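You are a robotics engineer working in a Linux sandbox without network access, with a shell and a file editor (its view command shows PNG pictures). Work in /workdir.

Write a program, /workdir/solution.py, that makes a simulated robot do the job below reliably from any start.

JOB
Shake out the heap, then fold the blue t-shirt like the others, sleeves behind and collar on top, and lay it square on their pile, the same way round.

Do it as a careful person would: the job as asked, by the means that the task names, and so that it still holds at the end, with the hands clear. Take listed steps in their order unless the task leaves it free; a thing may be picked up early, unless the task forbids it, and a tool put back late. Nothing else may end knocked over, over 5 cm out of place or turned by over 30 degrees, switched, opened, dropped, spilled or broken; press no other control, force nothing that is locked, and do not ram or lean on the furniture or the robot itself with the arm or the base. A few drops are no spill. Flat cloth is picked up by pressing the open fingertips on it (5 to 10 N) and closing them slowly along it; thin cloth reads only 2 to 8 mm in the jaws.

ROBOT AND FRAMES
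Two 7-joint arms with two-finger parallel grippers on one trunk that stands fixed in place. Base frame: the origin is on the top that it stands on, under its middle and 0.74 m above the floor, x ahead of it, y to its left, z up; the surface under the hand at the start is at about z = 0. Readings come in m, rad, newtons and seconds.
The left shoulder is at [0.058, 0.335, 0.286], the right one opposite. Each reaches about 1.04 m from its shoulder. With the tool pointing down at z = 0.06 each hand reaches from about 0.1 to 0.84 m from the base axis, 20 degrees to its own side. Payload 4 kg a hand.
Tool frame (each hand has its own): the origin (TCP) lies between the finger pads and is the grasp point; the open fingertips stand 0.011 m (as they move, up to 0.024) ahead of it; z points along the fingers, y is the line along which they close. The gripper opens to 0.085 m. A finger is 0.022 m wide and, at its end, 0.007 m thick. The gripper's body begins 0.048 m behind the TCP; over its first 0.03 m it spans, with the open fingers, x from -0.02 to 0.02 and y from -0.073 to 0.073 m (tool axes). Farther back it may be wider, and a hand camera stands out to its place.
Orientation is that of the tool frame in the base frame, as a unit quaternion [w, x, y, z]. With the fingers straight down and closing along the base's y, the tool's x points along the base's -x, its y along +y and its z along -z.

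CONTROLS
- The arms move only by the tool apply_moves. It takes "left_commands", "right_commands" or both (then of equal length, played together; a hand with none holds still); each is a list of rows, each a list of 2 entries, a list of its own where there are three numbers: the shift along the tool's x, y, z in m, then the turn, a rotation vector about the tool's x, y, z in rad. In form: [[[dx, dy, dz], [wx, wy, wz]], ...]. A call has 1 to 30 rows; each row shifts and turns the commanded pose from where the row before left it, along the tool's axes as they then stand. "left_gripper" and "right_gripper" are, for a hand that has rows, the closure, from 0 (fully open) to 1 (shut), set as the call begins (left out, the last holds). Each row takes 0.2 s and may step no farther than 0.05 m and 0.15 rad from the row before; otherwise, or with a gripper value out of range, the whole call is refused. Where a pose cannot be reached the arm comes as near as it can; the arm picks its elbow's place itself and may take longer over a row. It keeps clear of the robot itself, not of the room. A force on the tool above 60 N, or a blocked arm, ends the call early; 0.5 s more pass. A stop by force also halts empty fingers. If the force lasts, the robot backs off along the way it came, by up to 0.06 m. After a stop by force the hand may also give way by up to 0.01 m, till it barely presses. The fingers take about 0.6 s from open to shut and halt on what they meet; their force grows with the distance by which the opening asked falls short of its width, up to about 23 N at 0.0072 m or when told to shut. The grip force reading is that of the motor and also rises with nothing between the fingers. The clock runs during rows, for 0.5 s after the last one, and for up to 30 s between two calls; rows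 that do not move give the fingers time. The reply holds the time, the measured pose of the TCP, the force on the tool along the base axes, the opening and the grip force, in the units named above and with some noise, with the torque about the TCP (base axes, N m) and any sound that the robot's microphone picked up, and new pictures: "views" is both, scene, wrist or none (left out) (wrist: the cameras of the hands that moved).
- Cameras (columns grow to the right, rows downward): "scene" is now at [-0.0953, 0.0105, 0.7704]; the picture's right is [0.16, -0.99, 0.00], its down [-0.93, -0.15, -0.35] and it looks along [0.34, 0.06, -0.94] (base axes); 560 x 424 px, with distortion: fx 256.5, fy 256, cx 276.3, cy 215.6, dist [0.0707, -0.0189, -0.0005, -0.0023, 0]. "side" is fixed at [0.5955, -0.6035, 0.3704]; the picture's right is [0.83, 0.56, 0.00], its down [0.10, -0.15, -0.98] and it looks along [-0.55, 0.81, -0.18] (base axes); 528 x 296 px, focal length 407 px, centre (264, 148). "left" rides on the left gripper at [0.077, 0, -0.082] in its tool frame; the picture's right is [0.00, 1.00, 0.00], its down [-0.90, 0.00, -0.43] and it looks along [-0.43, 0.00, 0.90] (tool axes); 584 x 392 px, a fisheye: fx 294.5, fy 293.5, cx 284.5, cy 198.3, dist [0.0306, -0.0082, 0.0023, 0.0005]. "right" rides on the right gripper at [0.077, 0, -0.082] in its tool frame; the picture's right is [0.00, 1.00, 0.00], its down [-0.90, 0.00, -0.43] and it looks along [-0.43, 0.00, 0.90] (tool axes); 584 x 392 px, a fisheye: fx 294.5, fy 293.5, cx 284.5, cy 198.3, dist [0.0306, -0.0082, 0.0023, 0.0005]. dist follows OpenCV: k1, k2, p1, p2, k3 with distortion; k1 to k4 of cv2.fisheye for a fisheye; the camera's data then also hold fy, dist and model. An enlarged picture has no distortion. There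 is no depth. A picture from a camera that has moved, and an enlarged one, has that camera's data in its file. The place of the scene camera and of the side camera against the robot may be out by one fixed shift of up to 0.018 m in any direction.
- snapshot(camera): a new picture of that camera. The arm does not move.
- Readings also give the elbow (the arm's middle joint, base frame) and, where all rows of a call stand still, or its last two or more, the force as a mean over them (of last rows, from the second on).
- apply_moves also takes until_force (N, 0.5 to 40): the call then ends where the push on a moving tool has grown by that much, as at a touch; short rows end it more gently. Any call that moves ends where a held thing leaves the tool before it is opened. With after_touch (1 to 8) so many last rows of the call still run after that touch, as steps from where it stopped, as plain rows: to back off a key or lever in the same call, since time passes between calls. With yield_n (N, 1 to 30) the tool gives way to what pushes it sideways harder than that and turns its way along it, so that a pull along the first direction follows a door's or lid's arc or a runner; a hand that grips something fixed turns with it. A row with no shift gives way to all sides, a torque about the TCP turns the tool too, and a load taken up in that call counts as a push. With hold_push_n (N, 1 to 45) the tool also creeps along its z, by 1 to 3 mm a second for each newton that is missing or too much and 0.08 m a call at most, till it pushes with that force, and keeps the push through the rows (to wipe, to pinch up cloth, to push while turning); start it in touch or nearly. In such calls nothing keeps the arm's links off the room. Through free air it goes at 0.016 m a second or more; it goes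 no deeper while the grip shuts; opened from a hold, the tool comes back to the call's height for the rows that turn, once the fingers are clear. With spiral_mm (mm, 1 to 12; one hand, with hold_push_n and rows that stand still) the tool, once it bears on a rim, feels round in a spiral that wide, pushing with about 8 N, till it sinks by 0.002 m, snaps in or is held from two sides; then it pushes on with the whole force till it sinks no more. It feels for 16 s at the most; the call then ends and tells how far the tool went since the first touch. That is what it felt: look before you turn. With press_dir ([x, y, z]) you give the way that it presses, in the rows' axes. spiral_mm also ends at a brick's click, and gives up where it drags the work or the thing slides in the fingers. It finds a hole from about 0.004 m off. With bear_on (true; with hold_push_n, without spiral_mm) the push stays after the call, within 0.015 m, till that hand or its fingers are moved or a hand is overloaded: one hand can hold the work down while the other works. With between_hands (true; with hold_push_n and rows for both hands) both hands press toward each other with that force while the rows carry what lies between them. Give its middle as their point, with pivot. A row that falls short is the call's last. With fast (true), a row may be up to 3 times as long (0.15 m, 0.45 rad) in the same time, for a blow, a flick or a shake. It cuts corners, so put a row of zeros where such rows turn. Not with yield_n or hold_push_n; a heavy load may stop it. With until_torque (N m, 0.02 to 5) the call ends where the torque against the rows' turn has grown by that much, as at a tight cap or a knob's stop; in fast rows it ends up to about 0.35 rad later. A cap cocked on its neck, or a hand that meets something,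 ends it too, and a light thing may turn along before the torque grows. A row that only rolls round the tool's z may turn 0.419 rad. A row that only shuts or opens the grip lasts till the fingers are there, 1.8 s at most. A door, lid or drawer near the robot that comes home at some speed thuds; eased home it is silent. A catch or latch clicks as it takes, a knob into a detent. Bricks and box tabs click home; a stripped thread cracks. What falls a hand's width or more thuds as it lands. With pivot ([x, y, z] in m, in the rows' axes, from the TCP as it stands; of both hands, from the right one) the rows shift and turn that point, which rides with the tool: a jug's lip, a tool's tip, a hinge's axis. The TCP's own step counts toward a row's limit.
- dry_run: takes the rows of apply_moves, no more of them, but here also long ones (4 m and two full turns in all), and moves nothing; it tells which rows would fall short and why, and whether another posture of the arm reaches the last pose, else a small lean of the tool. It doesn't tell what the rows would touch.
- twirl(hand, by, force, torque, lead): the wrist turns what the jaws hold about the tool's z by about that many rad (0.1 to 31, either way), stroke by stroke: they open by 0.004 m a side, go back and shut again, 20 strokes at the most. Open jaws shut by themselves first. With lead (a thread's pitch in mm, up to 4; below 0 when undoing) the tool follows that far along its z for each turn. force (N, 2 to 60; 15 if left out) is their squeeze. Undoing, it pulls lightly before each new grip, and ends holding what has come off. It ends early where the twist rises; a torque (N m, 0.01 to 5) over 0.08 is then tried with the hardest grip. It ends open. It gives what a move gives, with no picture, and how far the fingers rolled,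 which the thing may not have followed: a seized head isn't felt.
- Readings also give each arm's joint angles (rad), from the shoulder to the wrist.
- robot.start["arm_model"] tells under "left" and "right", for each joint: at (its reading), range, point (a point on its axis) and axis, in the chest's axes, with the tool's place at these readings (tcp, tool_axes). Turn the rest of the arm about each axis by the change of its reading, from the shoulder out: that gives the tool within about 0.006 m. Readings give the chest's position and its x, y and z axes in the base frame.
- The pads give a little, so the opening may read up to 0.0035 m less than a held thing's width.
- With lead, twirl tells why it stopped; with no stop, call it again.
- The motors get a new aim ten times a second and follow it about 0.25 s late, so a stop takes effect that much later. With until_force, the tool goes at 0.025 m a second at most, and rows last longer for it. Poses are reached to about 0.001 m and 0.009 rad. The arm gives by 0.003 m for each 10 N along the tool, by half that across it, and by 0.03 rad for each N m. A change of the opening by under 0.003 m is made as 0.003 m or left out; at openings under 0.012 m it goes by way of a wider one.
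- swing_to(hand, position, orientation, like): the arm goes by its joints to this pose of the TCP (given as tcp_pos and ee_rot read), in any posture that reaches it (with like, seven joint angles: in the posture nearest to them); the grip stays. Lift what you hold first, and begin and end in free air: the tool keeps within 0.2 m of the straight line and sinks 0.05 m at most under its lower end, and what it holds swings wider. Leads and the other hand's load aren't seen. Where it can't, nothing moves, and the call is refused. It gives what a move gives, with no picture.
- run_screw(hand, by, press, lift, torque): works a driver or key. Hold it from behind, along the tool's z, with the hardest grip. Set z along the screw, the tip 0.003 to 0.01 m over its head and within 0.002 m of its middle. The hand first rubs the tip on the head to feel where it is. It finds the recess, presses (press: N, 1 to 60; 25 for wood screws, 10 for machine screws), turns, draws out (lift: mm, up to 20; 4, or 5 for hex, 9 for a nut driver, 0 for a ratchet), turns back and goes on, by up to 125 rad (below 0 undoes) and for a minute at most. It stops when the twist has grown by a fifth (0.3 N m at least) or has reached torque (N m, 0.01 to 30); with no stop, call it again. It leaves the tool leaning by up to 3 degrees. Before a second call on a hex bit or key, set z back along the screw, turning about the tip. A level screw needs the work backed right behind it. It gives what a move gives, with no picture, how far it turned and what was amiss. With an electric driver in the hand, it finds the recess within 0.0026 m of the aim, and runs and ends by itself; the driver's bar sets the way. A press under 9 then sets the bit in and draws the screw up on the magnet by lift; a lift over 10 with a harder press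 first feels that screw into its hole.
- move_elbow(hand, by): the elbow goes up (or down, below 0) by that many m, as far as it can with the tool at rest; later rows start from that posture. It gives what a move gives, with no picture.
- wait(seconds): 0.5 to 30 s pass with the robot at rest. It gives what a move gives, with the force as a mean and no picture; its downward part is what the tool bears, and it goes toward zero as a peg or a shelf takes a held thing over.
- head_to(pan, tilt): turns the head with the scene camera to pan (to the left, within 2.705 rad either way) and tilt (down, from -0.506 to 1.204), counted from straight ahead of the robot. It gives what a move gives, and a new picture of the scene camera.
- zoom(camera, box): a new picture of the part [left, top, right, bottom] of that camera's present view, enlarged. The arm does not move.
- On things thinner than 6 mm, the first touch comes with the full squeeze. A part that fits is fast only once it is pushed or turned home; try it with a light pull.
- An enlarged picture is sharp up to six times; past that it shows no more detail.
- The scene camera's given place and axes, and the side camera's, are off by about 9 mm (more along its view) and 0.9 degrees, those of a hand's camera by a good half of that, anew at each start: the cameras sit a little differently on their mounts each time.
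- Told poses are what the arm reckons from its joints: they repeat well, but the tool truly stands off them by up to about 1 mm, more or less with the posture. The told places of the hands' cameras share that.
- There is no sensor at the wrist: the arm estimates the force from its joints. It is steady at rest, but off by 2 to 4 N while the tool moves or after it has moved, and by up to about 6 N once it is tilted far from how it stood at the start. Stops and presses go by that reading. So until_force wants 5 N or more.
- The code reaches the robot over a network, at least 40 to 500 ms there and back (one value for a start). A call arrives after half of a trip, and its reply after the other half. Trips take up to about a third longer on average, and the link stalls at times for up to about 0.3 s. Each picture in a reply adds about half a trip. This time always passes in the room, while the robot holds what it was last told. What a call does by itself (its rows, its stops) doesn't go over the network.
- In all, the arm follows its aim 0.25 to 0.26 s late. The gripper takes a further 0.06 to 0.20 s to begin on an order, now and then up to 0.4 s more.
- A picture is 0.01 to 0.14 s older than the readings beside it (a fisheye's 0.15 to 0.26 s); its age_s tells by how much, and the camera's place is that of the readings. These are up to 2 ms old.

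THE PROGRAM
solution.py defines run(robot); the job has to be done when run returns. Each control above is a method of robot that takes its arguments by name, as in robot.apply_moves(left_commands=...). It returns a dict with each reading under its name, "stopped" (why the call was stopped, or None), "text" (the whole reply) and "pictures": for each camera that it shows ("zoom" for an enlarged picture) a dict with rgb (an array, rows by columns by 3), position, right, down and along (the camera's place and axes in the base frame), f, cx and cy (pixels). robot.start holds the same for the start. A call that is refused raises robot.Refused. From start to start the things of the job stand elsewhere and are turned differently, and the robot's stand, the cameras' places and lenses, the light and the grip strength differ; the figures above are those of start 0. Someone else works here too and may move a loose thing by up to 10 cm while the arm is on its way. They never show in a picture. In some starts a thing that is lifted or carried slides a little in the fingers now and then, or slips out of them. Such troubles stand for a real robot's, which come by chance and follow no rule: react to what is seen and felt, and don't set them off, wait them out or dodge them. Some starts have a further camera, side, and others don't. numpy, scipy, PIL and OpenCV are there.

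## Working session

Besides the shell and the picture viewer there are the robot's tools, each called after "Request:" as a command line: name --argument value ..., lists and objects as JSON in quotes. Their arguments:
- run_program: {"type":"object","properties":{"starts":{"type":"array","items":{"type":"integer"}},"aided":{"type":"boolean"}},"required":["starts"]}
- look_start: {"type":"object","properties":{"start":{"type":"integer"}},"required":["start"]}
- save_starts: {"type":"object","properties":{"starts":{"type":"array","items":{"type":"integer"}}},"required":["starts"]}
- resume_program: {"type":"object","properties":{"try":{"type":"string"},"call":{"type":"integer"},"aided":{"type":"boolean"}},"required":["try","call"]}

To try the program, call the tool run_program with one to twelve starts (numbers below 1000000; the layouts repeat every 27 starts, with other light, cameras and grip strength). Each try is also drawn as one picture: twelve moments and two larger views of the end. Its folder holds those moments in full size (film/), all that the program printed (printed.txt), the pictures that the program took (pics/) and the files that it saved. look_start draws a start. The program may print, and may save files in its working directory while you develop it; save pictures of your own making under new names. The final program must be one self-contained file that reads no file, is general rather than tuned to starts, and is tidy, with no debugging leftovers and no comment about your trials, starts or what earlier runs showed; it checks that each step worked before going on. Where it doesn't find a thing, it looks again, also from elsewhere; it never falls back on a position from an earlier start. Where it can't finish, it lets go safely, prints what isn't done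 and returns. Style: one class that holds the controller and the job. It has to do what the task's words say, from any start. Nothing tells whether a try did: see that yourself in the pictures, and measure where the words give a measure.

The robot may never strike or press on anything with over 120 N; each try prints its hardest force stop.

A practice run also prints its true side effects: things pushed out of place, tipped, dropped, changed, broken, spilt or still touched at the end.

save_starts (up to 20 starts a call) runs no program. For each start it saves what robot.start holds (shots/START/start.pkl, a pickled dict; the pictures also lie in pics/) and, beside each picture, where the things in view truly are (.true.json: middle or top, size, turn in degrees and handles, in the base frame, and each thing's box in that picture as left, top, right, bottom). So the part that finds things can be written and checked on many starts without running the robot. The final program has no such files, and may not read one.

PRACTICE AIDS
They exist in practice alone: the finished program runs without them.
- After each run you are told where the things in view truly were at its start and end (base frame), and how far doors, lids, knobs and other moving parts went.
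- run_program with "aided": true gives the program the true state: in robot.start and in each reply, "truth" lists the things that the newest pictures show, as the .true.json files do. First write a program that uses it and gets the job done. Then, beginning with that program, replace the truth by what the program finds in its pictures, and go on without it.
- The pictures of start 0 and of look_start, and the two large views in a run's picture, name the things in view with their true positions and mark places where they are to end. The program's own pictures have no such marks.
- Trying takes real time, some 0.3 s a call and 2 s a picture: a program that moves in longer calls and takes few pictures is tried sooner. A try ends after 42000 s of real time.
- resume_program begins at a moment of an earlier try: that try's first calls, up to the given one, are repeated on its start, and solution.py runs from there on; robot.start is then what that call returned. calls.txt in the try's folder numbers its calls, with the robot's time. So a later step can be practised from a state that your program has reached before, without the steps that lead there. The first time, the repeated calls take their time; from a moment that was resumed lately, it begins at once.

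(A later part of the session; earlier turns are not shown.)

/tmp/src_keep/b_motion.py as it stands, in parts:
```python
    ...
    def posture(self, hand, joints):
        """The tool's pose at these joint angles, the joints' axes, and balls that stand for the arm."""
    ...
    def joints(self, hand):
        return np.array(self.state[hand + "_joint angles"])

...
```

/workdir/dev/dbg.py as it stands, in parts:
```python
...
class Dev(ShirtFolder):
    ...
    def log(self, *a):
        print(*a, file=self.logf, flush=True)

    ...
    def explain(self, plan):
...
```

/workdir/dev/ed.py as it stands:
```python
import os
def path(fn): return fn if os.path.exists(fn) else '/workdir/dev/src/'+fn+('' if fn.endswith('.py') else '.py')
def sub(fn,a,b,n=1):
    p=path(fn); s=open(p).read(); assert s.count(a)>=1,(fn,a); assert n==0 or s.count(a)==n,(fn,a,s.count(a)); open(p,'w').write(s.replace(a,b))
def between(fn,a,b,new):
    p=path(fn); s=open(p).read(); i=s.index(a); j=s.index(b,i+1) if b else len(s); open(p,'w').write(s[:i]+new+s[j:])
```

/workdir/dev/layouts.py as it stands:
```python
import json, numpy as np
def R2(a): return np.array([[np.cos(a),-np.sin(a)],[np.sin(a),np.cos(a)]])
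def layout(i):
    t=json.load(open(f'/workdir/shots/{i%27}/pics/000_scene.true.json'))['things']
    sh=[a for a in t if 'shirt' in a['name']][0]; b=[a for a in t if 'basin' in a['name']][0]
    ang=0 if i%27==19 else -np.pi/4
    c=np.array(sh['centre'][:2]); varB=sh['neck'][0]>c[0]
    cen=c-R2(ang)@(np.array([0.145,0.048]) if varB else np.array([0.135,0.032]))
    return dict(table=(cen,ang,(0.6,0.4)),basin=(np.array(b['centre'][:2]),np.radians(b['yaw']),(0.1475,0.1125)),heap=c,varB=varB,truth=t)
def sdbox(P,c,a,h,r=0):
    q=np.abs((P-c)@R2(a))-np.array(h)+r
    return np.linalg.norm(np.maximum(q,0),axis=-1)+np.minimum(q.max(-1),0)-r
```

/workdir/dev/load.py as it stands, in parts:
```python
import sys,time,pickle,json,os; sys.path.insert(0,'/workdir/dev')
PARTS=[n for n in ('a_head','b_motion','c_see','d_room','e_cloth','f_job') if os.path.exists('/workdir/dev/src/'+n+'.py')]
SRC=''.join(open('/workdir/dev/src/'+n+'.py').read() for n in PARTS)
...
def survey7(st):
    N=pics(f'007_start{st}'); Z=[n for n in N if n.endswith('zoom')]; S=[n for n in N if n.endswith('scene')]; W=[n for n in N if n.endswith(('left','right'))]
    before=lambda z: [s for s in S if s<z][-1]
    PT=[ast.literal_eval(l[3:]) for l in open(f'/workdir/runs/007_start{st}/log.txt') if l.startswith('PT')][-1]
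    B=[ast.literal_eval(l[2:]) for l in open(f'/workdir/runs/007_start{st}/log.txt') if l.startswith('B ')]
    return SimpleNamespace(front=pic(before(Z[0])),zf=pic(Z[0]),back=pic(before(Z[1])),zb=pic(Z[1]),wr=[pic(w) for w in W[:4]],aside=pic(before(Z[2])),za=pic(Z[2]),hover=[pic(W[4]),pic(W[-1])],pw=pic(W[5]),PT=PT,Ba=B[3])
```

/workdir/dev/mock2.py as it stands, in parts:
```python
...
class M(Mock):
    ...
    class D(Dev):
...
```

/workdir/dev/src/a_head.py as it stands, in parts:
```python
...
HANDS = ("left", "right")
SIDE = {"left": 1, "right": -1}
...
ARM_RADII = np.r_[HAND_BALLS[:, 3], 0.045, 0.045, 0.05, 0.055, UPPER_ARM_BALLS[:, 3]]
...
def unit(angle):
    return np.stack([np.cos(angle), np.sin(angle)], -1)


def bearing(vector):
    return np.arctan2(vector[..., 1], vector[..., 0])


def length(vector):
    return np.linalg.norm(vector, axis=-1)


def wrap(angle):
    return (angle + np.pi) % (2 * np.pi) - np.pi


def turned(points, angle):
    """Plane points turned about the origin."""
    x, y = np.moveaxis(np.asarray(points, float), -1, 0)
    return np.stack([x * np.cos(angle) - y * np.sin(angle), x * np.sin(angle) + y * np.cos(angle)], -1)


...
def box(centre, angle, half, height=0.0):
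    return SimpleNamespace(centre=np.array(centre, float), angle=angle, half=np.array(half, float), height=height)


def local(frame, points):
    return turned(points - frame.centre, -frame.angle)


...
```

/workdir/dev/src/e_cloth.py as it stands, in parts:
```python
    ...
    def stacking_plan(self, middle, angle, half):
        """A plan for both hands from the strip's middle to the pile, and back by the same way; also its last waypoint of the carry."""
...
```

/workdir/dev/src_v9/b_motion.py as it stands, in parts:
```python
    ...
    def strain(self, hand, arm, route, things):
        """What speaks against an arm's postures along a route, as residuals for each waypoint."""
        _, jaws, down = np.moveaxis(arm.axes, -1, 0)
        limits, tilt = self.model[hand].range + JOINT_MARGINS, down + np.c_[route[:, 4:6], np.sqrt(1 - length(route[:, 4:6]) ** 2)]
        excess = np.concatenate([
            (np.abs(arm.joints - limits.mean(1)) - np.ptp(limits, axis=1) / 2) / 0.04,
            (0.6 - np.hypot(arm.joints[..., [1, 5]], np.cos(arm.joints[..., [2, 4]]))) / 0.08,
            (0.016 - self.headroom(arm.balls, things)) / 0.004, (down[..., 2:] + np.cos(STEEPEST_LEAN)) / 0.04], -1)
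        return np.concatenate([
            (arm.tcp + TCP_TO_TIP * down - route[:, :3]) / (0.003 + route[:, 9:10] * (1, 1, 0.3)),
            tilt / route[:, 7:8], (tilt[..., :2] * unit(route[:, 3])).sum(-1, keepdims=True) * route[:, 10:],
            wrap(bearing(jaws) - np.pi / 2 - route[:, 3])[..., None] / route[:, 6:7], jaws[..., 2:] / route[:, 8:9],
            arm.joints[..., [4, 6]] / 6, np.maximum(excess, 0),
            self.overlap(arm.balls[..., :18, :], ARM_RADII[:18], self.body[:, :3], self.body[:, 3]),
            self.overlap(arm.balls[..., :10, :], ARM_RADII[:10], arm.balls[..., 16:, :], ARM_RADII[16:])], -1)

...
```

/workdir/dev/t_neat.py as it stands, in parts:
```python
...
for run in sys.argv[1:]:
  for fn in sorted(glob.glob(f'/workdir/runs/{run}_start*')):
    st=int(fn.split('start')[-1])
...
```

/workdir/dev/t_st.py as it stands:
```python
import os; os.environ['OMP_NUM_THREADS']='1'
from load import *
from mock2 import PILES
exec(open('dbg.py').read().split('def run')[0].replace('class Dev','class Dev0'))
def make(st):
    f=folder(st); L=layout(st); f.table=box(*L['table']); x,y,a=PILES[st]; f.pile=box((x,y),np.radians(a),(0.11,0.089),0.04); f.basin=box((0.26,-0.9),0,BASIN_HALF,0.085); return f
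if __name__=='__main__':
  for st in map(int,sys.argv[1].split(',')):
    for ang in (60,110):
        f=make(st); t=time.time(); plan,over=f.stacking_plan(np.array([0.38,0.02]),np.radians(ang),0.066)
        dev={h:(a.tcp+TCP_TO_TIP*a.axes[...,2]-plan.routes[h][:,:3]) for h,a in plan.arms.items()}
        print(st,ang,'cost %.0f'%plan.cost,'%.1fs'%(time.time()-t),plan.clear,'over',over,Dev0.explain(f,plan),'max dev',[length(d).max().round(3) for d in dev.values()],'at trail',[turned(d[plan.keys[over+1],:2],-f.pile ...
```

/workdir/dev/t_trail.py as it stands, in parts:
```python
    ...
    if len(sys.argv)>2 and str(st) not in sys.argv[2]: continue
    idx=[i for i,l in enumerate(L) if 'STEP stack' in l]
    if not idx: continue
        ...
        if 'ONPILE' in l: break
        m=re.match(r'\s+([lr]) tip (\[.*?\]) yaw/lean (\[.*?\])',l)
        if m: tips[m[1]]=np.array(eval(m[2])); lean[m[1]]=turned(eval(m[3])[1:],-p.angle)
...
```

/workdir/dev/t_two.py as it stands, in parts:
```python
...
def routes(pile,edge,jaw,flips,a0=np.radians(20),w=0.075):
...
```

```bash
cd /workdir/dev; export OMP_NUM_THREADS=1; cat > t_hangs.py <<'E'
from load import *
import re
run=sys.argv[1]
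for d_ in sorted(glob.glob(f'/workdir/runs/{run}_start*')):
    st=int(d_.split('start')[-1]); L=open(d_+'/log.txt').read().split('\n')
    if len(sys.argv)>2 and str(st) not in sys.argv[2]: continue
    idx=[i for i,l in enumerate(L) if 'STEP stack' in l]
    if not idx: continue
    print(st,st%27,[l for l in L[:idx[0]] if 'FLANKS' in l][-1][9:].replace('0.0','').replace(', ',' '))
    tips={}; lean={}; T=[l for l in L[:idx[0]] if l.startswith('     T ')][-1]; first=True; who=''
    for l in L[idx[0]:]:
        if 'ONPILE' in l: break
        m=re.match(r'\d+ \w+\[\d*\] (\S+)',l)
        if m: who=m[1]
        m=re.match(r'\s+([lr]) tip (\[.*?\]) yaw/lean (\[.*?\])',l)
        if m: tips[m[1]]=np.array(eval(m[2])); lean[m[1]]=np.array(eval(m[3])[1:])
        show_=None
        if l.startswith('     T '): T=l; show_=not first
        if first and m and m[1]=='r' and 'pinch' in who and tips['l'][2]<0.02: show_=True; first=False
        if show_ and len(tips)==2 and length(tips['l']-tips['r'])<0.14:
            p=box((tips['l'][:2]+tips['r'][:2])/2,bearing(tips['l'][:2]-tips['r'][:2])-np.pi/2,(0,0))
            c,n,_,_=eval(T[7:]); P=np.array(c+[n]); q=lambda x:'%4d,%4d,%4d'%tuple((1000*np.r_[local(p,x[:2]),x[2]-tips['l'][2]]).round().astype(int).tolist())
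            print('   z %3d'%(1000*tips['l'][2]),'%5.2f %5.2f |%5.2f %5.2f'%(*turned(lean['l'],-p.angle),*turned(lean['r'],-p.angle)),' hem',q(P[0]),'|',q(P[1]),' sl',q(P[2]),'|',q(P[3]),' neck',q(P[4]))
E
python3 t_hangs.py 022
```

```text
220 4 [[9 89 88 88 88 87 88 87 88 87 86 87 89 9 9 9 9] [93 89 87 86 88 89 87 89 9 88 89 88 89 88 89 9 92]]
   z   4  0.00  0.06 | 0.01 -0.34  hem -212,  48,  -2 | -192, -22,  -2  sl  140, -32,  -3 |  115,  49,  -3  neck  218,   5,   3
   z   4  0.02  0.06 |-0.01 -0.34  hem -187,  55,  -2 | -169, -21,  -2  sl  115, -35,  -3 |   92,  47,  -3  neck  193,   1,   0
   z 141 -0.08  0.16 |-0.15 -0.45  hem  -94,  52,-139 |  -81, -20,-139  sl    8, -15,-135 |  -27,  13,-124  neck  105,   7,-139
   z 264 -0.02  0.24 |-0.39 -0.50  hem   -9,  18,-183 |  -20, -12,-178  sl    1, -19,-137 |  -34,  11,-122  neck   55,  18,-184
   z 269 -0.18  0.25 | 0.07 -0.52  hem   -7,  14,-183 |  -19,  -9,-174  sl   -2, -20,-138 |  -38,   6,-120  neck   48,  19,-185
   z 269 -0.22  0.24 | 0.04 -0.51  hem   -9,  19,-185 |  -16,  -9,-172  sl    0, -20,-137 |  -35,   3,-120  neck   50,  19,-184
   z 267 -0.34  0.26 |-0.13 -0.50  hem    1,  18,-186 |  -12, -10,-174  sl    3, -21,-138 |  -32,   3,-123  neck   53,  16,-184
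   z 266 -0.49  0.18 |-0.66 -0.49  hem    8,  28,-188 |  -15, -23,-176  sl    1, -23,-137 |  -26,   4,-125  neck   41,   2,-186
   z 159 -0.56  0.21 |-0.49 -0.52  hem  128,  40,-117 |  105, -21,-107  sl   74, -12,-113 |   49,   7,-108  neck  138,  10,-130
   z  57 -0.43  0.14 |-0.26 -0.44  hem  180,  40,  -7 |  167, -25,  -3  sl  141, -12,  -9 |  115,  10,  -6  neck  188,  10, -15
   z  71 -0.42  0.14 |-0.19 -0.46  hem  209,  46, -21 |  199, -19, -17  sl  171,  -8, -22 |  144,  14, -20  neck  219,  17, -28
222 6 [[91 9 88 88 88 88 88 87 87 87 86 86 87 89 9 9 89] [92 92 91 91 89 88 87 85 85 83 86 89 91 91 9 9 89]]
   z   4 -0.00  0.04 |-0.00 -0.33  hem -213,  56,  -3 | -204, -46,   7  sl  112, -62,  -4 |  112,  51,  -4  neck  217,   3,  -3
   z   4 -0.00  0.04 |-0.00 -0.33  hem -213,  56,  -3 | -204, -47,   7  sl  110, -62,  -4 |  112,  51,  -4  neck  215,   1,  -3
   z   0 -0.00  0.04 |-0.01 -0.32  hem -213,  56,   2 | -203, -46,  12  sl  110, -63,   1 |  111,  51,   1  neck  214,   1,   2
   z   4  0.00  0.04 |-0.00 -0.32  hem -184,  67,  -3 | -179, -42,   7  sl   84, -66,  -4 |   84,  48,  -4  neck  189,  -2,  -3
   z 140  0.08  0.16 |-0.09 -0.45  hem  -97,  61,-140 |  -94, -33,-129  sl  -13, -24,-124 |  -23,   2,-122  neck  107,   2,-139
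   z 263  0.15  0.23 |-0.04 -0.51  hem  -22,  52,-176 |  -32, -21,-179  sl   -7, -31,-124 |  -23,  -9,-119  neck   52,   2,-180
   z 269 -0.04  0.25 |-0.01 -0.51  hem   12,  43,-178 |  -16, -27,-181  sl    0, -34,-126 |  -14, -12,-119  neck   55,  -2,-179
   z 268 -0.10  0.22 | 0.07 -0.51  hem   -7,  45,-182 |  -24, -23,-181  sl   -8, -34,-127 |  -23, -11,-120  neck   42,   8,-183
   z 267 -0.17  0.22 | 0.16 -0.53  hem    2,  43,-183 |  -21, -29,-180  sl   -7, -35,-126 |  -25, -14,-119  neck   44,   5,-183
   z 172 -0.42  0.24 | 0.30 -0.51  hem   96,  46,-126 |   57, -47,-130  sl   23, -35,-106 |    6,  -9,-115  neck  109,   0,-140
   z  58 -0.40  0.17 | 0.55 -0.37  hem  174,  38,  -2 |  136, -60,  -7  sl   97, -45,   2 |   95, -14,  -4  neck  182,  -9, -15
   z  71 -0.34  0.15 | 0.65 -0.39  hem  196,  37, -17 |  154, -67, -20  sl  115, -47, -12 |  118, -13, -16  neck  195, -19, -28
   z 272 -0.13  0.22 | 0.05 -0.50  hem  -91, 391,-218 | -165, 306,-222  sl -195, 337,-213 | -182, 368,-217  neck -109, 338,-229
223 7 [[95 94 93 93 92 91 91 9 89 88 87 86 86 88 89 9 9] [89 88 88 88 88 89 89 88 89 88 87 87 88 89 89 88 87]]
   z   4 -0.00  0.17 |-0.01 -0.19  hem -215,  48,   3 | -207, -27,  -2  sl  113, -53,  -3 |  124,  74,  -3  neck  217,   2,  -2
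   z   4 -0.00  0.17 |-0.01 -0.19  hem -215,  48,   3 | -207, -27,  -2  sl  113, -53,  -3 |  124,  74,  -3  neck  217,   2,  -2
   z   0 -0.00  0.17 |-0.02 -0.18  hem -214,  48,   6 | -207, -27,   1  sl  112, -54,   0 |  124,  75,   1  neck  217,   1,   1
   z   5  0.01  0.17 |-0.01 -0.19  hem -188,  46,   1 | -179, -33,  -4  sl   87, -58,  -5 |   99,  72,  -4  neck  190,  -4,  -4
   z 121 -0.08  0.26 |-0.10 -0.28  hem -122,  31,-116 | -110, -32,-119  sl    8, -53,-120 |    1,  49,-118  neck  121,   2,-119
   z 263  0.12  0.37 |-0.02 -0.37  hem  -24,  24,-185 |  -33, -13,-170  sl  -12, -13,-132 |  -24,   4,-121  neck   54,   3,-186
   z 269 -0.21  0.38 | 0.08 -0.36  hem  -12,  23,-188 |  -31, -17,-173  sl  -12, -13,-134 |  -17,   5,-121  neck   61,  12,-184
   z 269 -0.07  0.35 | 0.02 -0.36  hem  -29,  28,-188 |  -33, -22,-174  sl  -16, -15,-135 |  -29,   6,-121  neck   51,  10,-188
   z 268 -0.16  0.39 | 0.11 -0.37  hem  -18,  27,-189 |  -32, -20,-176  sl  -16, -11,-137 |  -26,  10,-122  neck   56,  11,-187
   z 172 -0.31  0.36 | 0.32 -0.33  hem   93,  27,-128 |   57, -29,-127  sl   39, -23,-116 |   27,   8,-120  neck  122,   9,-148
   z  57 -0.36  0.29 | 0.49 -0.17  hem  174,  24,  -8 |  139, -29,  10  sl  107, -28,   1 |  116,   3, -11  neck  184,  -5, -15
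   z  71 -0.37  0.29 | 0.57 -0.17  hem  199,  19, -22 |  164, -35,  -5  sl  132, -33, -13 |  141,  -2, -25  neck  208, -10, -28
   z 269  0.14  0.36 |-0.02 -0.36  hem  364, 138,-220 |  318, 182,-203  sl  325, 213,-211 |  354, 199,-223  neck  334, 134,-226
224 8 [[93 91 9 89 89 89 88 88 87 87 85 87 95 0.1 92 9 91] [88 87 87 87 88 87 88 87 87 87 87 87 87 87 88 88 89]]
   z   4 -0.00  0.20 |-0.00 -0.19  hem -217,  43,  -3 | -187, -25,   0  sl  121, -60,  -4 |  116,  88,  -4  neck  218,   5,  -3
   z   2 -0.00  0.20 |-0.00 -0.19  hem -217,  42,   0 | -187, -26,   3  sl  120, -60,  -1 |  115,  88,  -1  neck  218,   6,   0
   z   6  0.01  0.20 |-0.01 -0.19  hem -192,  54,  -5 | -175, -37,  -5  sl   94, -61,  -6 |   90,  88,  -6  neck  193,   5,  -5
   z 142 -0.07  0.30 |-0.13 -0.32  hem -107,  48,-140 |  -89, -38,-140  sl  -17, -11,-141 |  -29,  26,-127  neck  105,   8,-139
   z 266  0.03  0.37 |-0.44 -0.35  hem  -18,  34,-191 |   -2, -28,-184  sl  -28,  -9,-141 |  -14,  23,-130  neck   40,  -6,-189
   z 269 -0.12  0.38 | 0.08 -0.38  hem  -18,  27,-191 |   -7, -40,-180  sl  -36, -18,-138 |  -16,  19,-131  neck   30,  -7,-190
   z 269 -0.05  0.36 | 0.11 -0.36  hem  -24,  29,-191 |   -6, -46,-179  sl  -36, -20,-138 |  -21,  22,-130  neck   18,  -9,-191
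   z 270 -0.04  0.36 |-0.20 -0.37  hem  -14,  36,-192 |    7, -41,-182  sl  -25, -16,-143 |  -14,  25,-132  neck   32,  -8,-190
   z 272 -0.40  0.25 |-0.78 -0.27  hem  -18,  47,-196 |  -10, -43,-185  sl  -23, -10,-143 |  -14,  30,-135  neck   20, -13,-190
   z 173 -0.40  0.35 |-0.69 -0.34  hem  103,  48,-129 |   92, -50,-131  sl   45,  -6,-127 |   48,  33,-119  neck  113, -12,-150
   z  58 -0.37  0.29 |-0.40 -0.30  hem  179,  61,  -7 |  172, -45,  -6  sl  136,  -1, -10 |  133,  37,  -7  neck  193,   1, -15
   z  70 -0.41  0.30 |-0.41 -0.29  hem  209,  59, -19 |  203, -48, -19  sl  165,  -2, -23 |  163,  36, -19  neck  221,  -1, -27
229 13 [[91 91 9 9 89 89 89 89 89 89 88 88 88 88 9 92 92] [92 9 9 9 89 89 89 89 89 88 88 87 88 88 88 88 88]]
   z   4  0.00  0.19 |-0.00 -0.19  hem -213,  35,  -2 | -210, -37,  -2  sl  124, -16,  -3 |  103,  36,  -3  neck  214,  -2,   6
   z   4  0.00  0.19 |-0.00 -0.19  hem -213,  35,  -2 | -210, -37,  -2  sl  124, -16,  -3 |  103,  36,  -3  neck  214,  -2,   6
   z   0  0.00  0.19 |-0.00 -0.19  hem -214,  34,   1 | -209, -38,   1  sl  123, -15,   0 |  102,  37,   0  neck  214,  -1,   9
   z   5  0.02  0.20 |-0.01 -0.19  hem -185,  45,  -3 | -185, -35,  -3  sl  100, -19,  -4 |   78,  36,  -4  neck  189,  -4,   1
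   z 141 -0.03  0.30 |-0.03 -0.30  hem  -94,  47,-139 |  -93, -27,-139  sl    2, -11,-117 |  -26,  20,-122  neck  103,   1,-139
   z 264  0.11  0.36 |-0.13 -0.36  hem  -31,  59,-180 |  -11, -25,-187  sl    1, -14,-117 |  -24,  22,-120  neck   62,   0,-178
   z 269 -0.13  0.39 | 0.02 -0.37  hem   -9,  44,-186 |   -3, -29,-187  sl    5, -14,-119 |  -21,  18,-122  neck   67,   1,-177
   z 270 -0.08  0.36 | 0.05 -0.37  hem    2,  34,-187 |    1, -37,-187  sl   12, -16,-118 |  -13,  18,-123  neck   70,   0,-177
   z 269 -0.19  0.36 | 0.08 -0.38  hem  -12,  30,-188 |  -18, -33,-186  sl    4, -14,-120 |  -24,  17,-122  neck   55,  -3,-182
   z 172 -0.42  0.36 | 0.24 -0.37  hem   97,  36,-123 |   94, -45,-128  sl   48, -15,-109 |   27,  14,-118  neck  119,   0,-144
   z  58 -0.36  0.29 | 0.42 -0.23  hem  171,  28,   2 |  164, -55,   1  sl  120, -24,   0 |  108,   6, -12  neck  183, -11, -15
   z  70 -0.35  0.29 | 0.47 -0.21  hem  198,  26, -11 |  193, -57, -15  sl  147, -27, -12 |  134,   5, -24  neck  210, -13, -27
   z 270  0.01  0.38 |-0.07 -0.37  hem  273, 431,-211 |  195, 400,-215  sl  203, 455,-212 |  226, 480,-224  neck  242, 404,-227
230 14 [[86 87 87 87 87 87 87 88 88 88 86 85 86 9 87 88 9] [91 89 88 88 87 87 86 87 86 86 88 89 89 89 89 9 9]]
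   z   5 -0.00  0.20 | 0.00 -0.20  hem -214,  30,  -3 | -207, -35,  -3  sl  124, -51,  -4 |  123,  82,  -4  neck  219,   9,   0
   z   5 -0.00  0.20 | 0.00 -0.20  hem -214,  30,  -3 | -208, -35,  -3  sl  124, -51,  -4 |  123,  82,  -4  neck  218,  10,   0
   z   1 -0.00  0.20 |-0.00 -0.20  hem -214,  28,   1 | -207, -36,   1  sl  124, -50,   0 |  122,  84,   0  neck  217,  11,   3
   z   6  0.02  0.21 |-0.01 -0.20  hem -187,  42,  -4 | -181, -36,  -4  sl   97, -53,  -5 |   98,  83,  -5  neck  190,   9,  -4
   z 141 -0.05  0.31 |-0.15 -0.32  hem  -99,  44,-140 |  -95, -31,-139  sl  -16,  -4,-130 |  -24,  24,-126  neck  105,   8,-139
   z 264  0.05  0.38 |-0.46 -0.36  hem  -20,  32,-187 |    7, -18,-189  sl  -16, -10,-127 |  -12,  15,-130  neck   53,   5,-182
   z 270 -0.07  0.38 | 0.03 -0.38  hem  -18,  33,-188 |    1, -20,-188  sl  -18, -18,-128 |  -14,  16,-129  neck   47,  11,-184
   z 270 -0.07  0.38 | 0.11 -0.38  hem  -20,  34,-189 |    5, -32,-189  sl  -18, -18,-130 |  -15,  17,-130  neck   37,  11,-186
   z 269 -0.03  0.37 |-0.32 -0.36  hem  -14,  36,-190 |   19, -28,-190  sl  -19, -19,-130 |  -13,  20,-130  neck   41,   8,-186
   z 271 -0.28  0.22 |-0.78 -0.15  hem  -20,  54,-192 |  -18, -46,-190  sl  -14, -17,-130 |  -14,  30,-135  neck   20,  -1,-187
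   z 173 -0.24  0.28 |-0.66 -0.20  hem   99,  59,-122 |  108, -75,-140  sl   45, -18,-126 |   43,  34,-124  neck  116,   0,-146
   z  57 -0.34  0.30 |-0.46 -0.29  hem  164,  60,   7 |  183, -75,  -8  sl  126, -18, -10 |  129,  29, -11  neck  186,   1, -14
   z  70 -0.39  0.30 |-0.44 -0.30  hem  196,  55,  -6 |  213, -79, -21  sl  156, -22, -23 |  160,  25, -24  neck  217,  -4, -27
233 17 [[93 92 9 9 9 89 89 9 9 89 87 86 86 87 88 9 91] [88 87 87 87 87 87 88 88 88 89 88 88 88 93 88 87 88]]
   z   4 -0.01  0.19 | 0.00 -0.20  hem -212,  38,  -3 | -202, -38,  -3  sl  124, -90,  -4 |  117,  80,   1  neck  218,   5,  -3
   z   4 -0.01  0.19 | 0.00 -0.20  hem -212,  38,  -3 | -202, -38,  -3  sl  123, -91,  -4 |  117,  80,   1  neck  218,   5,  -3
   z   0 -0.00  0.20 | 0.00 -0.20  hem -212,  41,   2 | -202, -35,   2  sl  123, -91,   1 |  117,  79,   6  neck  218,   4,   3
   z   5  0.02  0.20 |-0.01 -0.19  hem -186,  46,  -4 | -179, -36,  -4  sl   93, -95,  -5 |   93,  76,   0  neck  192,  -5,  -4
   z 141 -0.21  0.30 |-0.09 -0.31  hem  -95,  35,-140 |  -95, -45,-141  sl   -6, -37,-139 |  -23,  19,-132  neck  107,   0,-139
   z 264 -0.33  0.38 |-0.18 -0.37  hem  -23,  25,-186 |  -21, -39,-185  sl   -7, -30,-138 |  -26,  17,-128  neck   40,  -4,-192
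   z 269 -0.19  0.39 |-0.02 -0.37  hem  -25,  21,-186 |  -22, -44,-187  sl  -10, -32,-139 |  -31,  17,-128  neck   30,  -3,-196
   z 268 -0.04  0.36 |-0.00 -0.36  hem  -27,  28,-187 |  -27, -44,-188  sl  -12, -31,-141 |  -33,  18,-129  neck   28,  -2,-198
   z 267 -0.29  0.38 |-0.05 -0.39  hem  -15,  27,-188 |  -16, -43,-187  sl   -4, -32,-140 |  -25,  20,-131  neck   41,  -2,-194
   z 173 -0.46  0.37 |-0.01 -0.38  hem   89,  24,-129 |   69, -89,-122  sl   48, -37,-115 |   24,  16,-124  neck  119,  -4,-156
   z  58 -0.38  0.29 | 0.26 -0.20  hem  174,  22,  -4 |  138, -94,  -6  sl  123, -45,   8 |  118,  10, -11  neck  191, -12, -15
   z  71 -0.40  0.30 | 0.32 -0.20  hem  201,  18, -17 |  163, -98, -19  sl  149, -50,  -5 |  144,   6, -24  neck  217, -17, -27
   z 269 -0.28  0.39 |-0.14 -0.36  hem  -82, 453,-215 | -149, 351,-217  sl -149, 402,-203 | -140, 457,-222  neck  -75, 415,-225
234 18 [[85 86 86 86 86 86 86 86 86 86 84 83 83 85 86 87 87] [88 87 86 85 84 84 84 83 83 83 83 83 83 83 84 85 86]]
   z   3  0.00  0.07 |-0.00 -0.36  hem -210,  35,  -2 | -213, -26,  -2  sl  119, -32,  -3 |  133,  62,  -3  neck  215, -10,  -2
   z   0  0.00  0.07 |-0.00 -0.36  hem -210,  35,   3 | -212, -26,   3  sl  119, -32,   2 |  133,  62,   2  neck  215, -10,   3
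   z   4  0.01  0.08 |-0.01 -0.35  hem -183,  40,  -2 | -187, -34,  -3  sl   91, -34,  -3 |  107,  61,  -3  neck  187, -14,  -2
   z 140 -0.04  0.19 |-0.12 -0.48  hem  -99,  46,-139 |  -99, -19,-140  sl  -14,   0,-123 |  -17,  42,-132  neck  105, -13,-139
   z 264  0.03  0.26 |-0.29 -0.53  hem  -20,  25,-178 |   -2, -21,-197  sl  -20,  -4,-135 |  -10,  28,-134  neck   57,  -8,-186
   z 270 -0.09  0.27 |-0.03 -0.54  hem  -19,  17,-177 |   -4, -26,-195  sl  -21,  -5,-136 |  -11,  25,-134  neck   56,  -8,-186
   z 270 -0.09  0.26 | 0.01 -0.54  hem  -26,  15,-176 |  -13, -28,-195  sl  -27,  -6,-137 |  -17,  24,-134  neck   47,  -6,-189
   z 269 -0.12  0.23 |-0.30 -0.57  hem  -20,  18,-179 |   -2, -24,-198  sl  -25,  -5,-142 |  -14,  26,-136  neck   41,  -8,-190
   z 173 -0.42  0.26 |-0.15 -0.54  hem   80,  17,-130 |   88, -35,-122  sl   35,  -6,-128 |   53,  18,-112  neck  130, -13,-139
   z  58 -0.39  0.20 | 0.19 -0.46  hem  165,  17,   2 |  166, -47,   1  sl  123,  -6, -11 |  130,  20,   5  neck  182, -21, -15
   z  72 -0.41  0.18 | 0.26 -0.45  hem  191,  16, -13 |  192, -49, -14  sl  148,  -7, -25 |  156,  19, -10  neck  210, -21, -29
235 19 [[93 91 9 89 89 88 88 87 87 87 86 85 86 86 89 9 91] [92 89 88 88 87 88 87 87 87 88 87 87 87 87 87 87 88]]
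   z   4  0.01  0.04 | 0.00 -0.33  hem -208,  40,  -3 | -207, -38,  -3  sl  118, -12,  -4 |  138,  81,  -4  neck  220,   1,  -3
   z   4  0.01  0.04 | 0.00 -0.33  hem -208,  40,  -3 | -206, -39,  -3  sl  118, -12,  -4 |  138,  81,  -4  neck  218,   0,  -3
   z   0  0.00  0.05 | 0.00 -0.33  hem -209,  39,   2 | -206, -40,   2  sl  118, -12,   1 |  137,  81,   1  neck  218,   0,   2
   z   4  0.00  0.05 |-0.01 -0.34  hem -185,  45,  -2 | -178, -52,  -2  sl   93, -13,  -3 |  110,  80,  -3  neck  192,   0,  -2
   z 122 -0.23  0.14 |-0.13 -0.43  hem -109,  47,-121 | -122, -42,-121  sl   17, -15,-122 |    5,  47,-122  neck  123,  -2,-121
   z 264 -0.52  0.25 |-0.35 -0.50  hem   -3,  24,-183 |  -34, -37,-188  sl  -24, -26,-136 |  -13,  13,-128  neck   82,   4,-171
   z 269 -0.19  0.23 |-0.01 -0.52  hem  -18,  22,-181 |  -50, -40,-179  sl  -36, -32,-129 |  -23,   8,-126  neck   61,   0,-180
   z 270 -0.20  0.22 |-0.09 -0.52  hem   -7,  27,-183 |  -30, -48,-184  sl  -21, -35,-134 |  -16,  11,-129  neck   70,  -4,-176
   z 268 -0.29  0.18 |-0.57 -0.51  hem    7,  35,-184 |  -12, -50,-187  sl   -6, -36,-136 |   -7,  13,-131  neck   65,  -9,-178
   z 159 -0.41  0.24 |-0.39 -0.52  hem  111,  29,-109 |   92, -67,-107  sl   51, -38, -97 |   52,   9,-112  neck  145,   1,-123
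   z  57 -0.19  0.14 | 0.01 -0.34  hem  168,  43,   0 |  145, -76,   3  sl  125, -42,  -1 |  124,   8,  -9  neck  186,  -1, -15
   z  72 -0.17  0.14 | 0.03 -0.39  hem  185,  29, -16 |  160, -88, -14  sl  140, -55, -16 |  138,  -5, -25  neck  202, -15, -30
237 21 [[91 91 91 92 92 92 92 91 9 89 86 86 86 92 88 88 92] [93 9 89 88 88 87 87 87 87 87 87 87 87 87 88 87 88]]
   z   3 -0.01  0.19 | 0.00 -0.20  hem -212,  38,  -2 | -202, -47,  -2  sl  126, -20,  -3 |  127,  89,  -3  neck  222,   8,   6
   z   3 -0.01  0.19 | 0.00 -0.20  hem -212,  38,  -2 | -202, -47,  -2  sl  126, -20,  -3 |  127,  89,  -3  neck  222,   8,   6
   z   1 -0.01  0.19 | 0.00 -0.20  hem -212,  40,   0 | -203, -45,   0  sl  125, -21,  -1 |  127,  88,  -1  neck  221,   7,   8
   z   6 -0.01  0.19 |-0.02 -0.20  hem -186,  45,  -5 | -179, -41,  -5  sl   98, -22,  -6 |   98,  88,  -6  neck  192,   6,  -5
   z 123 -0.27  0.28 |-0.11 -0.29  hem -114,  45,-121 | -116, -41,-121  sl   12,  -7,-122 |   -5,  57,-122  neck  121,   9,-121
   z 263 -0.49  0.38 |-0.28 -0.37  hem   -9,  40,-190 |  -26, -41,-188  sl   -5, -14,-123 |  -22,  12,-133  neck   57,  10,-181
   z 268 -0.20  0.37 | 0.02 -0.37  hem  -12,  42,-188 |  -19, -41,-186  sl   -3, -17,-121 |  -24,  10,-133  neck   58,   8,-183
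   z 267 -0.11  0.37 | 0.00 -0.37  hem   -7,  37,-188 |  -16, -49,-186  sl   -2, -17,-121 |  -25,  10,-134  neck   55,   7,-184
   z 267 -0.09  0.35 |-0.36 -0.37  hem  -24,  45,-188 |  -32, -46,-186  sl  -14, -15,-122 |  -36,  14,-132  neck   39,  -3,-188
   z 269 -0.29  0.22 |-0.81 -0.18  hem   17,  52,-190 |   25, -68,-190  sl    3, -14,-127 |  -11,  19,-140  neck   58, -13,-184
   z 172 -0.34  0.37 |-0.81 -0.18  hem  107,  51,-129 |   71, -92,-157  sl   26, -17,-125 |   26,  18,-126  neck  119, -12,-137
   z  57 -0.36  0.29 |-0.48 -0.29  hem  184,  54, -11 |  172, -91, -26  sl  121, -16, -11 |  123,  17,  -9  neck  188,  -6, -15
   z  70 -0.40  0.29 |-0.46 -0.29  hem  214,  54, -24 |  202, -92, -40  sl  151, -16, -23 |  154,  17, -22  neck  219,  -7, -27
240 24 [[9 89 89 89 88 88 88 87 87 87 86 86 86 88 9 91 91] [88 87 87 87 87 87 87 87 88 88 88 88 88 88 88 88 87]]
   z   4  0.00  0.20 |-0.00 -0.20  hem -216,  36,  -3 | -211, -29,  -3  sl  122,   4,   6 |  106,  45,  -4  neck  216,   4,   7
   z   4  0.00  0.20 |-0.00 -0.20  hem -216,  36,  -3 | -212, -30,  -3  sl  122,   4,   6 |  106,  45,  -4  neck  216,   4,   7
   z   0 -0.00  0.19 |-0.00 -0.20  hem -215,  37,   2 | -211, -30,   2  sl  123,   4,  11 |  106,  45,   1  neck  216,   4,  12
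   z   5  0.01  0.20 |-0.00 -0.19  hem -186,  53,  -3 | -186, -30,  -3  sl   96,   3,   6 |   79,  44,  -4  neck  190,   2,   8
   z 141 -0.06  0.31 |-0.04 -0.32  hem -100,  49,-140 |  -95, -28,-140  sl   16,  11,-104 |  -29,   0,-127  neck  104,   3,-138
   z 265  0.04  0.37 |-0.17 -0.37  hem  -27,  79,-183 |   14, -24,-193  sl   10,  10,-105 |  -31,  -6,-124  neck   44,  -1,-187
   z 270 -0.12  0.39 | 0.02 -0.39  hem   -1,  44,-195 |   11, -27,-193  sl    9,  15,-106 |  -29, -13,-126  neck   40,   2,-188
   z 268 -0.07  0.36 |-0.00 -0.38  hem   -4,  47,-195 |   13, -32,-192  sl    7,  19,-108 |  -28, -15,-126  neck   37,   1,-189
   z 267 -0.36  0.39 | 0.12 -0.39  hem   -1,  42,-197 |    8, -29,-192  sl   10,  23,-107 |  -25, -13,-127  neck   35,   6,-188
   z 172 -0.47  0.37 | 0.24 -0.37  hem   95,  39,-123 |  106, -42,-128  sl   36,  27,-102 |   27, -14,-123  neck  118,   2,-141
   z  58 -0.39  0.29 | 0.41 -0.16  hem  162,  33,   5 |  174, -48,  -1  sl  108,  25,  -4 |  116, -17, -12  neck  183,  -5, -13
   z  71 -0.40  0.30 | 0.46 -0.16  hem  188,  23, -12 |  194, -59, -13  sl  133,  19, -17 |  140, -24, -26  neck  207, -17, -25
   z 269 -0.00  0.38 |-0.11 -0.39  hem  222, 229,-209 |  142, 213,-212  sl  212, 284,-214 |  170, 272,-223  neck  185, 206,-224
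242 26 [[91 9 89 89 88 87 87 86 85 85 83 84 84 85 86 88 9] [87 88 88 88 88 87 86 85 84 84 85 85 86 87 86 87 87]]
   z   5 -0.00  0.18 |-0.01 -0.22  hem -209,  43,  -3 | -207, -31,  -1  sl  123, -41,   5 |  124, -34,  -1  neck  221,   1,   8
   z   5 -0.00  0.18 |-0.01 -0.22  hem -209,  43,  -3 | -207, -31,  -1  sl  123, -41,   5 |  124, -34,  -1  neck  220,   0,   7
   z   0 -0.00  0.18 |-0.01 -0.21  hem -207,  47,   2 | -207, -28,   4  sl  123, -42,  10 |  124, -35,   4  neck  220,  -1,  13
   z   4  0.01  0.17 |-0.01 -0.21  hem -182,  47,  -3 | -181, -33,  -2  sl   98, -42,   6 |   98, -35,  -1  neck  194,  -3,   6
   z 139  0.03  0.32 |-0.05 -0.32  hem  -96,  46,-138 |  -88, -33,-136  sl  -16, -13,-116 |  -16,   0,-123  neck  105,  -4,-135
   z 262  0.10  0.39 |-0.05 -0.38  hem  -27,  15,-172 |   -5, -39,-187  sl  -17, -15,-116 |  -19,  -4,-120  neck   45, -10,-186
   z 269 -0.10  0.40 | 0.02 -0.38  hem  -19,  15,-174 |   -4, -42,-191  sl  -14, -11,-121 |  -17,  -1,-123  neck   45,   0,-187
   z 269 -0.15  0.39 | 0.06 -0.39  hem  -36,  20,-173 |  -13, -45,-191  sl  -21, -10,-123 |  -26,   0,-122  neck   22,   0,-191
   z 268 -0.23  0.37 |-0.14 -0.40  hem  -23,  19,-176 |    1, -36,-190  sl  -15, -11,-125 |  -20,   1,-123  neck   38,  -4,-188
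   z 173 -0.42  0.38 |-0.03 -0.38  hem   69,  26,-130 |  107, -44,-128  sl   41, -19,-110 |   37,  -7,-104  neck  119,  -8,-144
   z  58 -0.35  0.31 | 0.31 -0.33  hem  155,  19,  -7 |  170, -45,  -3  sl  112, -23,  -5 |  105, -11,  -3  neck  184,  -8, -14
   z  71 -0.29  0.30 | 0.39 -0.33  hem  180,  17, -20 |  194, -47, -15  sl  137, -25, -18 |  129, -12, -16  neck  206, -12, -27
   z 271  0.14  0.38 |-0.06 -0.38  hem  427, 233,-221 |  382, 186,-218  sl  369, 246,-219 |  375, 259,-217  neck  417, 195,-228
```

```bash
cd /workdir/dev; export OMP_NUM_THREADS=1; cat > t_toe.py <<'E'
from t_st import *
import load
from multiprocessing import Pool
V=eval(sys.argv[1]) if len(sys.argv)>1 else {}; HALF=V.pop('HALF',0.054)
CASES=[(st,a) for st in eval(os.environ.get("L","(8,14,21)")) for a in eval(os.environ.get("A","(90,)"))]
def dense_gap(f,plan):
    J={h:np.concatenate([np.linspace(p,q,5,endpoint=False) for p,q in zip(a.joints,a.joints[1:])]) for h,a in plan.arms.items()}
    B=[f.posture(h,J[h]).balls for h in HANDS]; D=(length(B[0][:,:,None]-B[1][:,None])-ARM_RADII[:,None]-ARM_RADII).min((1,2))
    return round(float(D.min()),3),int(np.searchsorted(plan.keys,D.argmin()/5))
def one(c):
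    f=make(c[0]); load.__dict__.update(V); t=time.time()
    plan,over=f.stacking_plan(np.array([0.39,0.0]),np.radians(c[1]),HALF)
    k=plan.keys[4]; o=np.r_[unit(np.radians(c[1]+90)),0]; cam=[round(float(SIDE[h]*plan.arms[h].axes[k,:,0]@o)) for h in HANDS]
    line=plan.routes['left'][:,:2]-plan.routes['right'][:,:2]; N=len(line); r=lambda x,n=2:' '.join('%5.2f'%v for v in x)
    U=np.array([plan.arms[h].axes[:N]@(plan.arms[h].axes[k].T@o) for h in HANDS])
    toe=-U[...,2]*[[1],[-1]]; yaw=wrap(bearing(U)-bearing(line))
    lean=[-SIDE[h]*plan.arms[h].axes[k,:,2]@o for h in HANDS]
    pitch=[-plan.arms[h].axes[plan.keys[over+1],:2,2]@unit(f.pile.angle) for h in HANDS]; K=plan.keys
    return '%3d'%plan.cost,plan.clear,dense_gap(f,plan),cam,'lean',r(lean),'| toe',r(toe[:,K[5]]),',',r(toe[:,K[over+1]]),',',r(toe[:,K[over+2]]),',',r(toe[:,K[over+3]]),'| yaw',r(yaw[:,K[over+1]]),',',r(yaw[:,K[over+2]]),',',r(yaw[:,K[over+6]]),'| pitch',r(pitch),Dev0.explain(f,plan) if os.environ.get('X') else ''
if __name__=='__main__':
    t=time.time(); R=Pool(2).map(one,CASES)
    for c,r in zip(CASES,R): print('%2d %3d'%c,*r)
    print('sum',sum(int(r[0]) for r in R),'%.0fs'%(time.time()-t))
E
export L="(8,14,21,25,20,12,4,7,13,19)"; echo OLD; python3 t_toe.py "dict(SKEWS=(0,0.14))"
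cat > /tmp/e.py <<'E'
from ed import *
sub('b_motion','''        _, jaws, down = np.moveaxis(arm.axes, -1, 0)
        limits,''','''        heel, jaws, down = np.moveaxis(arm.axes, -1, 0)
        slant = (route[:, 4:6] * unit(route[:, 3])).sum(-1, keepdims=True)
        pleat = -np.sqrt(1 - slant ** 2) * heel - slant * down
        limits,''')
sub('b_motion','''            tilt / route[:, 7:8], (tilt[..., :2] * unit(route[:, 3])).sum(-1, keepdims=True) * route[:, 10:],
            wrap(bearing(jaws) - np.pi / 2 - route[:, 3])[..., None] / route[:, 6:7], jaws[..., 2:] / route[:, 8:9],''','''            tilt / route[:, 7:8], pleat[..., 2:] * route[:, 10:],
            wrap(bearing(pleat) - route[:, 3])[..., None] / route[:, 6:7], jaws[..., 2:] / route[:, 8:9],''')
E
PYTHONPATH=. python3 /tmp/e.py; echo NEW; python3 t_toe.py "dict(SKEWS=(0,0.14,-0.14))"
```

```text
OLD
 8  90  70 True (0.006, 11) [1, -1] lean  0.20  0.20 | toe  0.18  0.18 ,  0.01  0.01 ,  0.09  0.04 ,  0.15  0.10 | yaw -0.01 -0.02 , -0.05  0.09 , -0.04  0.03 | pitch -0.45 -0.83 
14  90  87 True (0.005, 12) [1, -1] lean  0.20  0.20 | toe  0.19  0.18 , -0.03 -0.03 ,  0.03 -0.02 ,  0.13  0.12 | yaw -0.01 -0.02 , -0.02  0.03 , -0.04  0.03 | pitch -0.34 -0.79 
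21  90 100 True (0.003, 14) [1, -1] lean  0.20  0.20 | toe  0.19  0.18 ,  0.00 -0.04 ,  0.15 -0.04 ,  0.17  0.03 | yaw -0.04 -0.08 , -0.07 -0.07 , -0.05  0.03 | pitch -0.40 -0.84 
25  90  67 True (0.006, 23) [1, -1] lean  0.06  0.34 | toe  0.18  0.18 , -0.04  0.04 ,  0.12  0.07 ,  0.16  0.13 | yaw -0.00  0.04 , -0.06  0.07 , -0.05  0.02 | pitch -0.29 -0.73 
20  90  42 True (0.008, 11) [1, -1] lean  0.20  0.20 | toe  0.18  0.18 ,  0.11  0.07 ,  0.16  0.13 ,  0.17  0.17 | yaw -0.05  0.08 , -0.07  0.12 , -0.04  0.02 | pitch -0.34 -0.77 
12  90  67 True (0.005, 13) [1, -1] lean  0.20  0.20 | toe  0.19  0.18 ,  0.08 -0.02 ,  0.14 -0.05 ,  0.17  0.12 | yaw -0.05 -0.04 , -0.06  0.16 , -0.05  0.02 | pitch -0.43 -0.81 
 4  90  65 True (0.005, 13) [1, -1] lean  0.06  0.34 | toe  0.18  0.18 ,  0.10 -0.04 ,  0.11  0.11 ,  0.10  0.16 | yaw -0.10  0.09 , -0.13  0.14 , -0.05  0.02 | pitch -0.59 -0.73 
 7  90  81 True (0.01, 3) [1, -1] lean  0.20  0.20 | toe  0.18  0.18 ,  0.16  0.19 ,  0.15  0.19 ,  0.16  0.14 | yaw -0.10 -0.01 , -0.11  0.02 , -0.04  0.02 | pitch -0.45  0.04 
13  90  78 True (0.009, 13) [1, -1] lean  0.20  0.20 | toe  0.18  0.18 ,  0.16  0.19 ,  0.17  0.19 ,  0.17  0.18 | yaw -0.09 -0.01 , -0.08 -0.04 , -0.04 -0.02 | pitch -0.35  0.03 
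19  90  52 True (0.007, 20) [1, -1] lean  0.20  0.20 | toe  0.19  0.18 ,  0.16  0.14 ,  0.17  0.16 ,  0.17  0.18 | yaw -0.09  0.10 , -0.08  0.09 , -0.02 -0.05 | pitch -0.33 -0.59 
sum 709 33s
NEW
 8  90  56 True (0.004, 11) [1, -1] lean  0.20  0.20 | toe  0.18  0.18 ,  0.09  0.07 ,  0.13  0.12 ,  0.15  0.13 | yaw  0.08 -0.12 ,  0.15 -0.09 , -0.04  0.02 | pitch -0.51 -0.82 
14  90  50 True (0.007, 11) [1, -1] lean  0.33  0.06 | toe  0.20  0.18 ,  0.13  0.07 ,  0.17  0.11 ,  0.18  0.13 | yaw -0.02 -0.15 ,  0.01 -0.11 , -0.03  0.03 | pitch -0.43 -0.83 
21  90  62 True (0.005, 10) [1, -1] lean  0.33  0.06 | toe  0.20  0.18 ,  0.07  0.08 ,  0.16  0.10 ,  0.18  0.12 | yaw -0.03 -0.18 ,  0.10 -0.08 , -0.03  0.03 | pitch -0.51 -0.85 
25  90  43 True (0.008, 11) [1, -1] lean  0.33  0.05 | toe  0.20  0.18 ,  0.14  0.08 ,  0.18  0.12 ,  0.18  0.14 | yaw -0.00 -0.05 , -0.02 -0.01 , -0.03  0.03 | pitch -0.45 -0.82 
20  90  38 True (0.007, 10) [1, -1] lean  0.33  0.05 | toe  0.20  0.18 ,  0.13  0.09 ,  0.17  0.13 ,  0.18  0.15 | yaw -0.00  0.02 , -0.04  0.06 , -0.03  0.03 | pitch -0.49 -0.81 
12  90  51 True (0.007, 11) [1, -1] lean  0.33  0.05 | toe  0.20  0.18 ,  0.09  0.09 ,  0.16  0.11 ,  0.17  0.14 | yaw  0.07 -0.07 ,  0.07 -0.03 , -0.03  0.03 | pitch -0.54 -0.83 
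 4  90  61 True (0.005, 13) [1, -1] lean  0.06  0.34 | toe  0.18  0.18 ,  0.12  0.00 ,  0.13  0.14 ,  0.13  0.17 | yaw -0.06  0.03 , -0.05  0.06 , -0.04  0.02 | pitch -0.61 -0.74 
 7  90  66 True (0.01, 3) [1, -1] lean  0.33  0.06 | toe  0.20  0.18 ,  0.17  0.19 ,  0.17  0.18 ,  0.17  0.16 | yaw -0.11  0.01 , -0.10  0.03 , -0.03  0.03 | pitch -0.46 -0.04 
13  90  63 True (0.01, 11) [1, -1] lean  0.33  0.06 | toe  0.20  0.18 ,  0.18  0.19 ,  0.19  0.20 ,  0.19  0.18 | yaw -0.08  0.01 , -0.06 -0.03 , -0.03 -0.03 | pitch -0.37 -0.09 
19  90  54 True (0.008, 11) [-1, 1] lean  0.20  0.20 | toe  0.19  0.17 ,  0.15  0.13 ,  0.16  0.16 ,  0.16  0.17 | yaw -0.07  0.02 , -0.08  0.06 , -0.02 -0.05 | pitch -0.37 -0.64 
sum 544 36s
```

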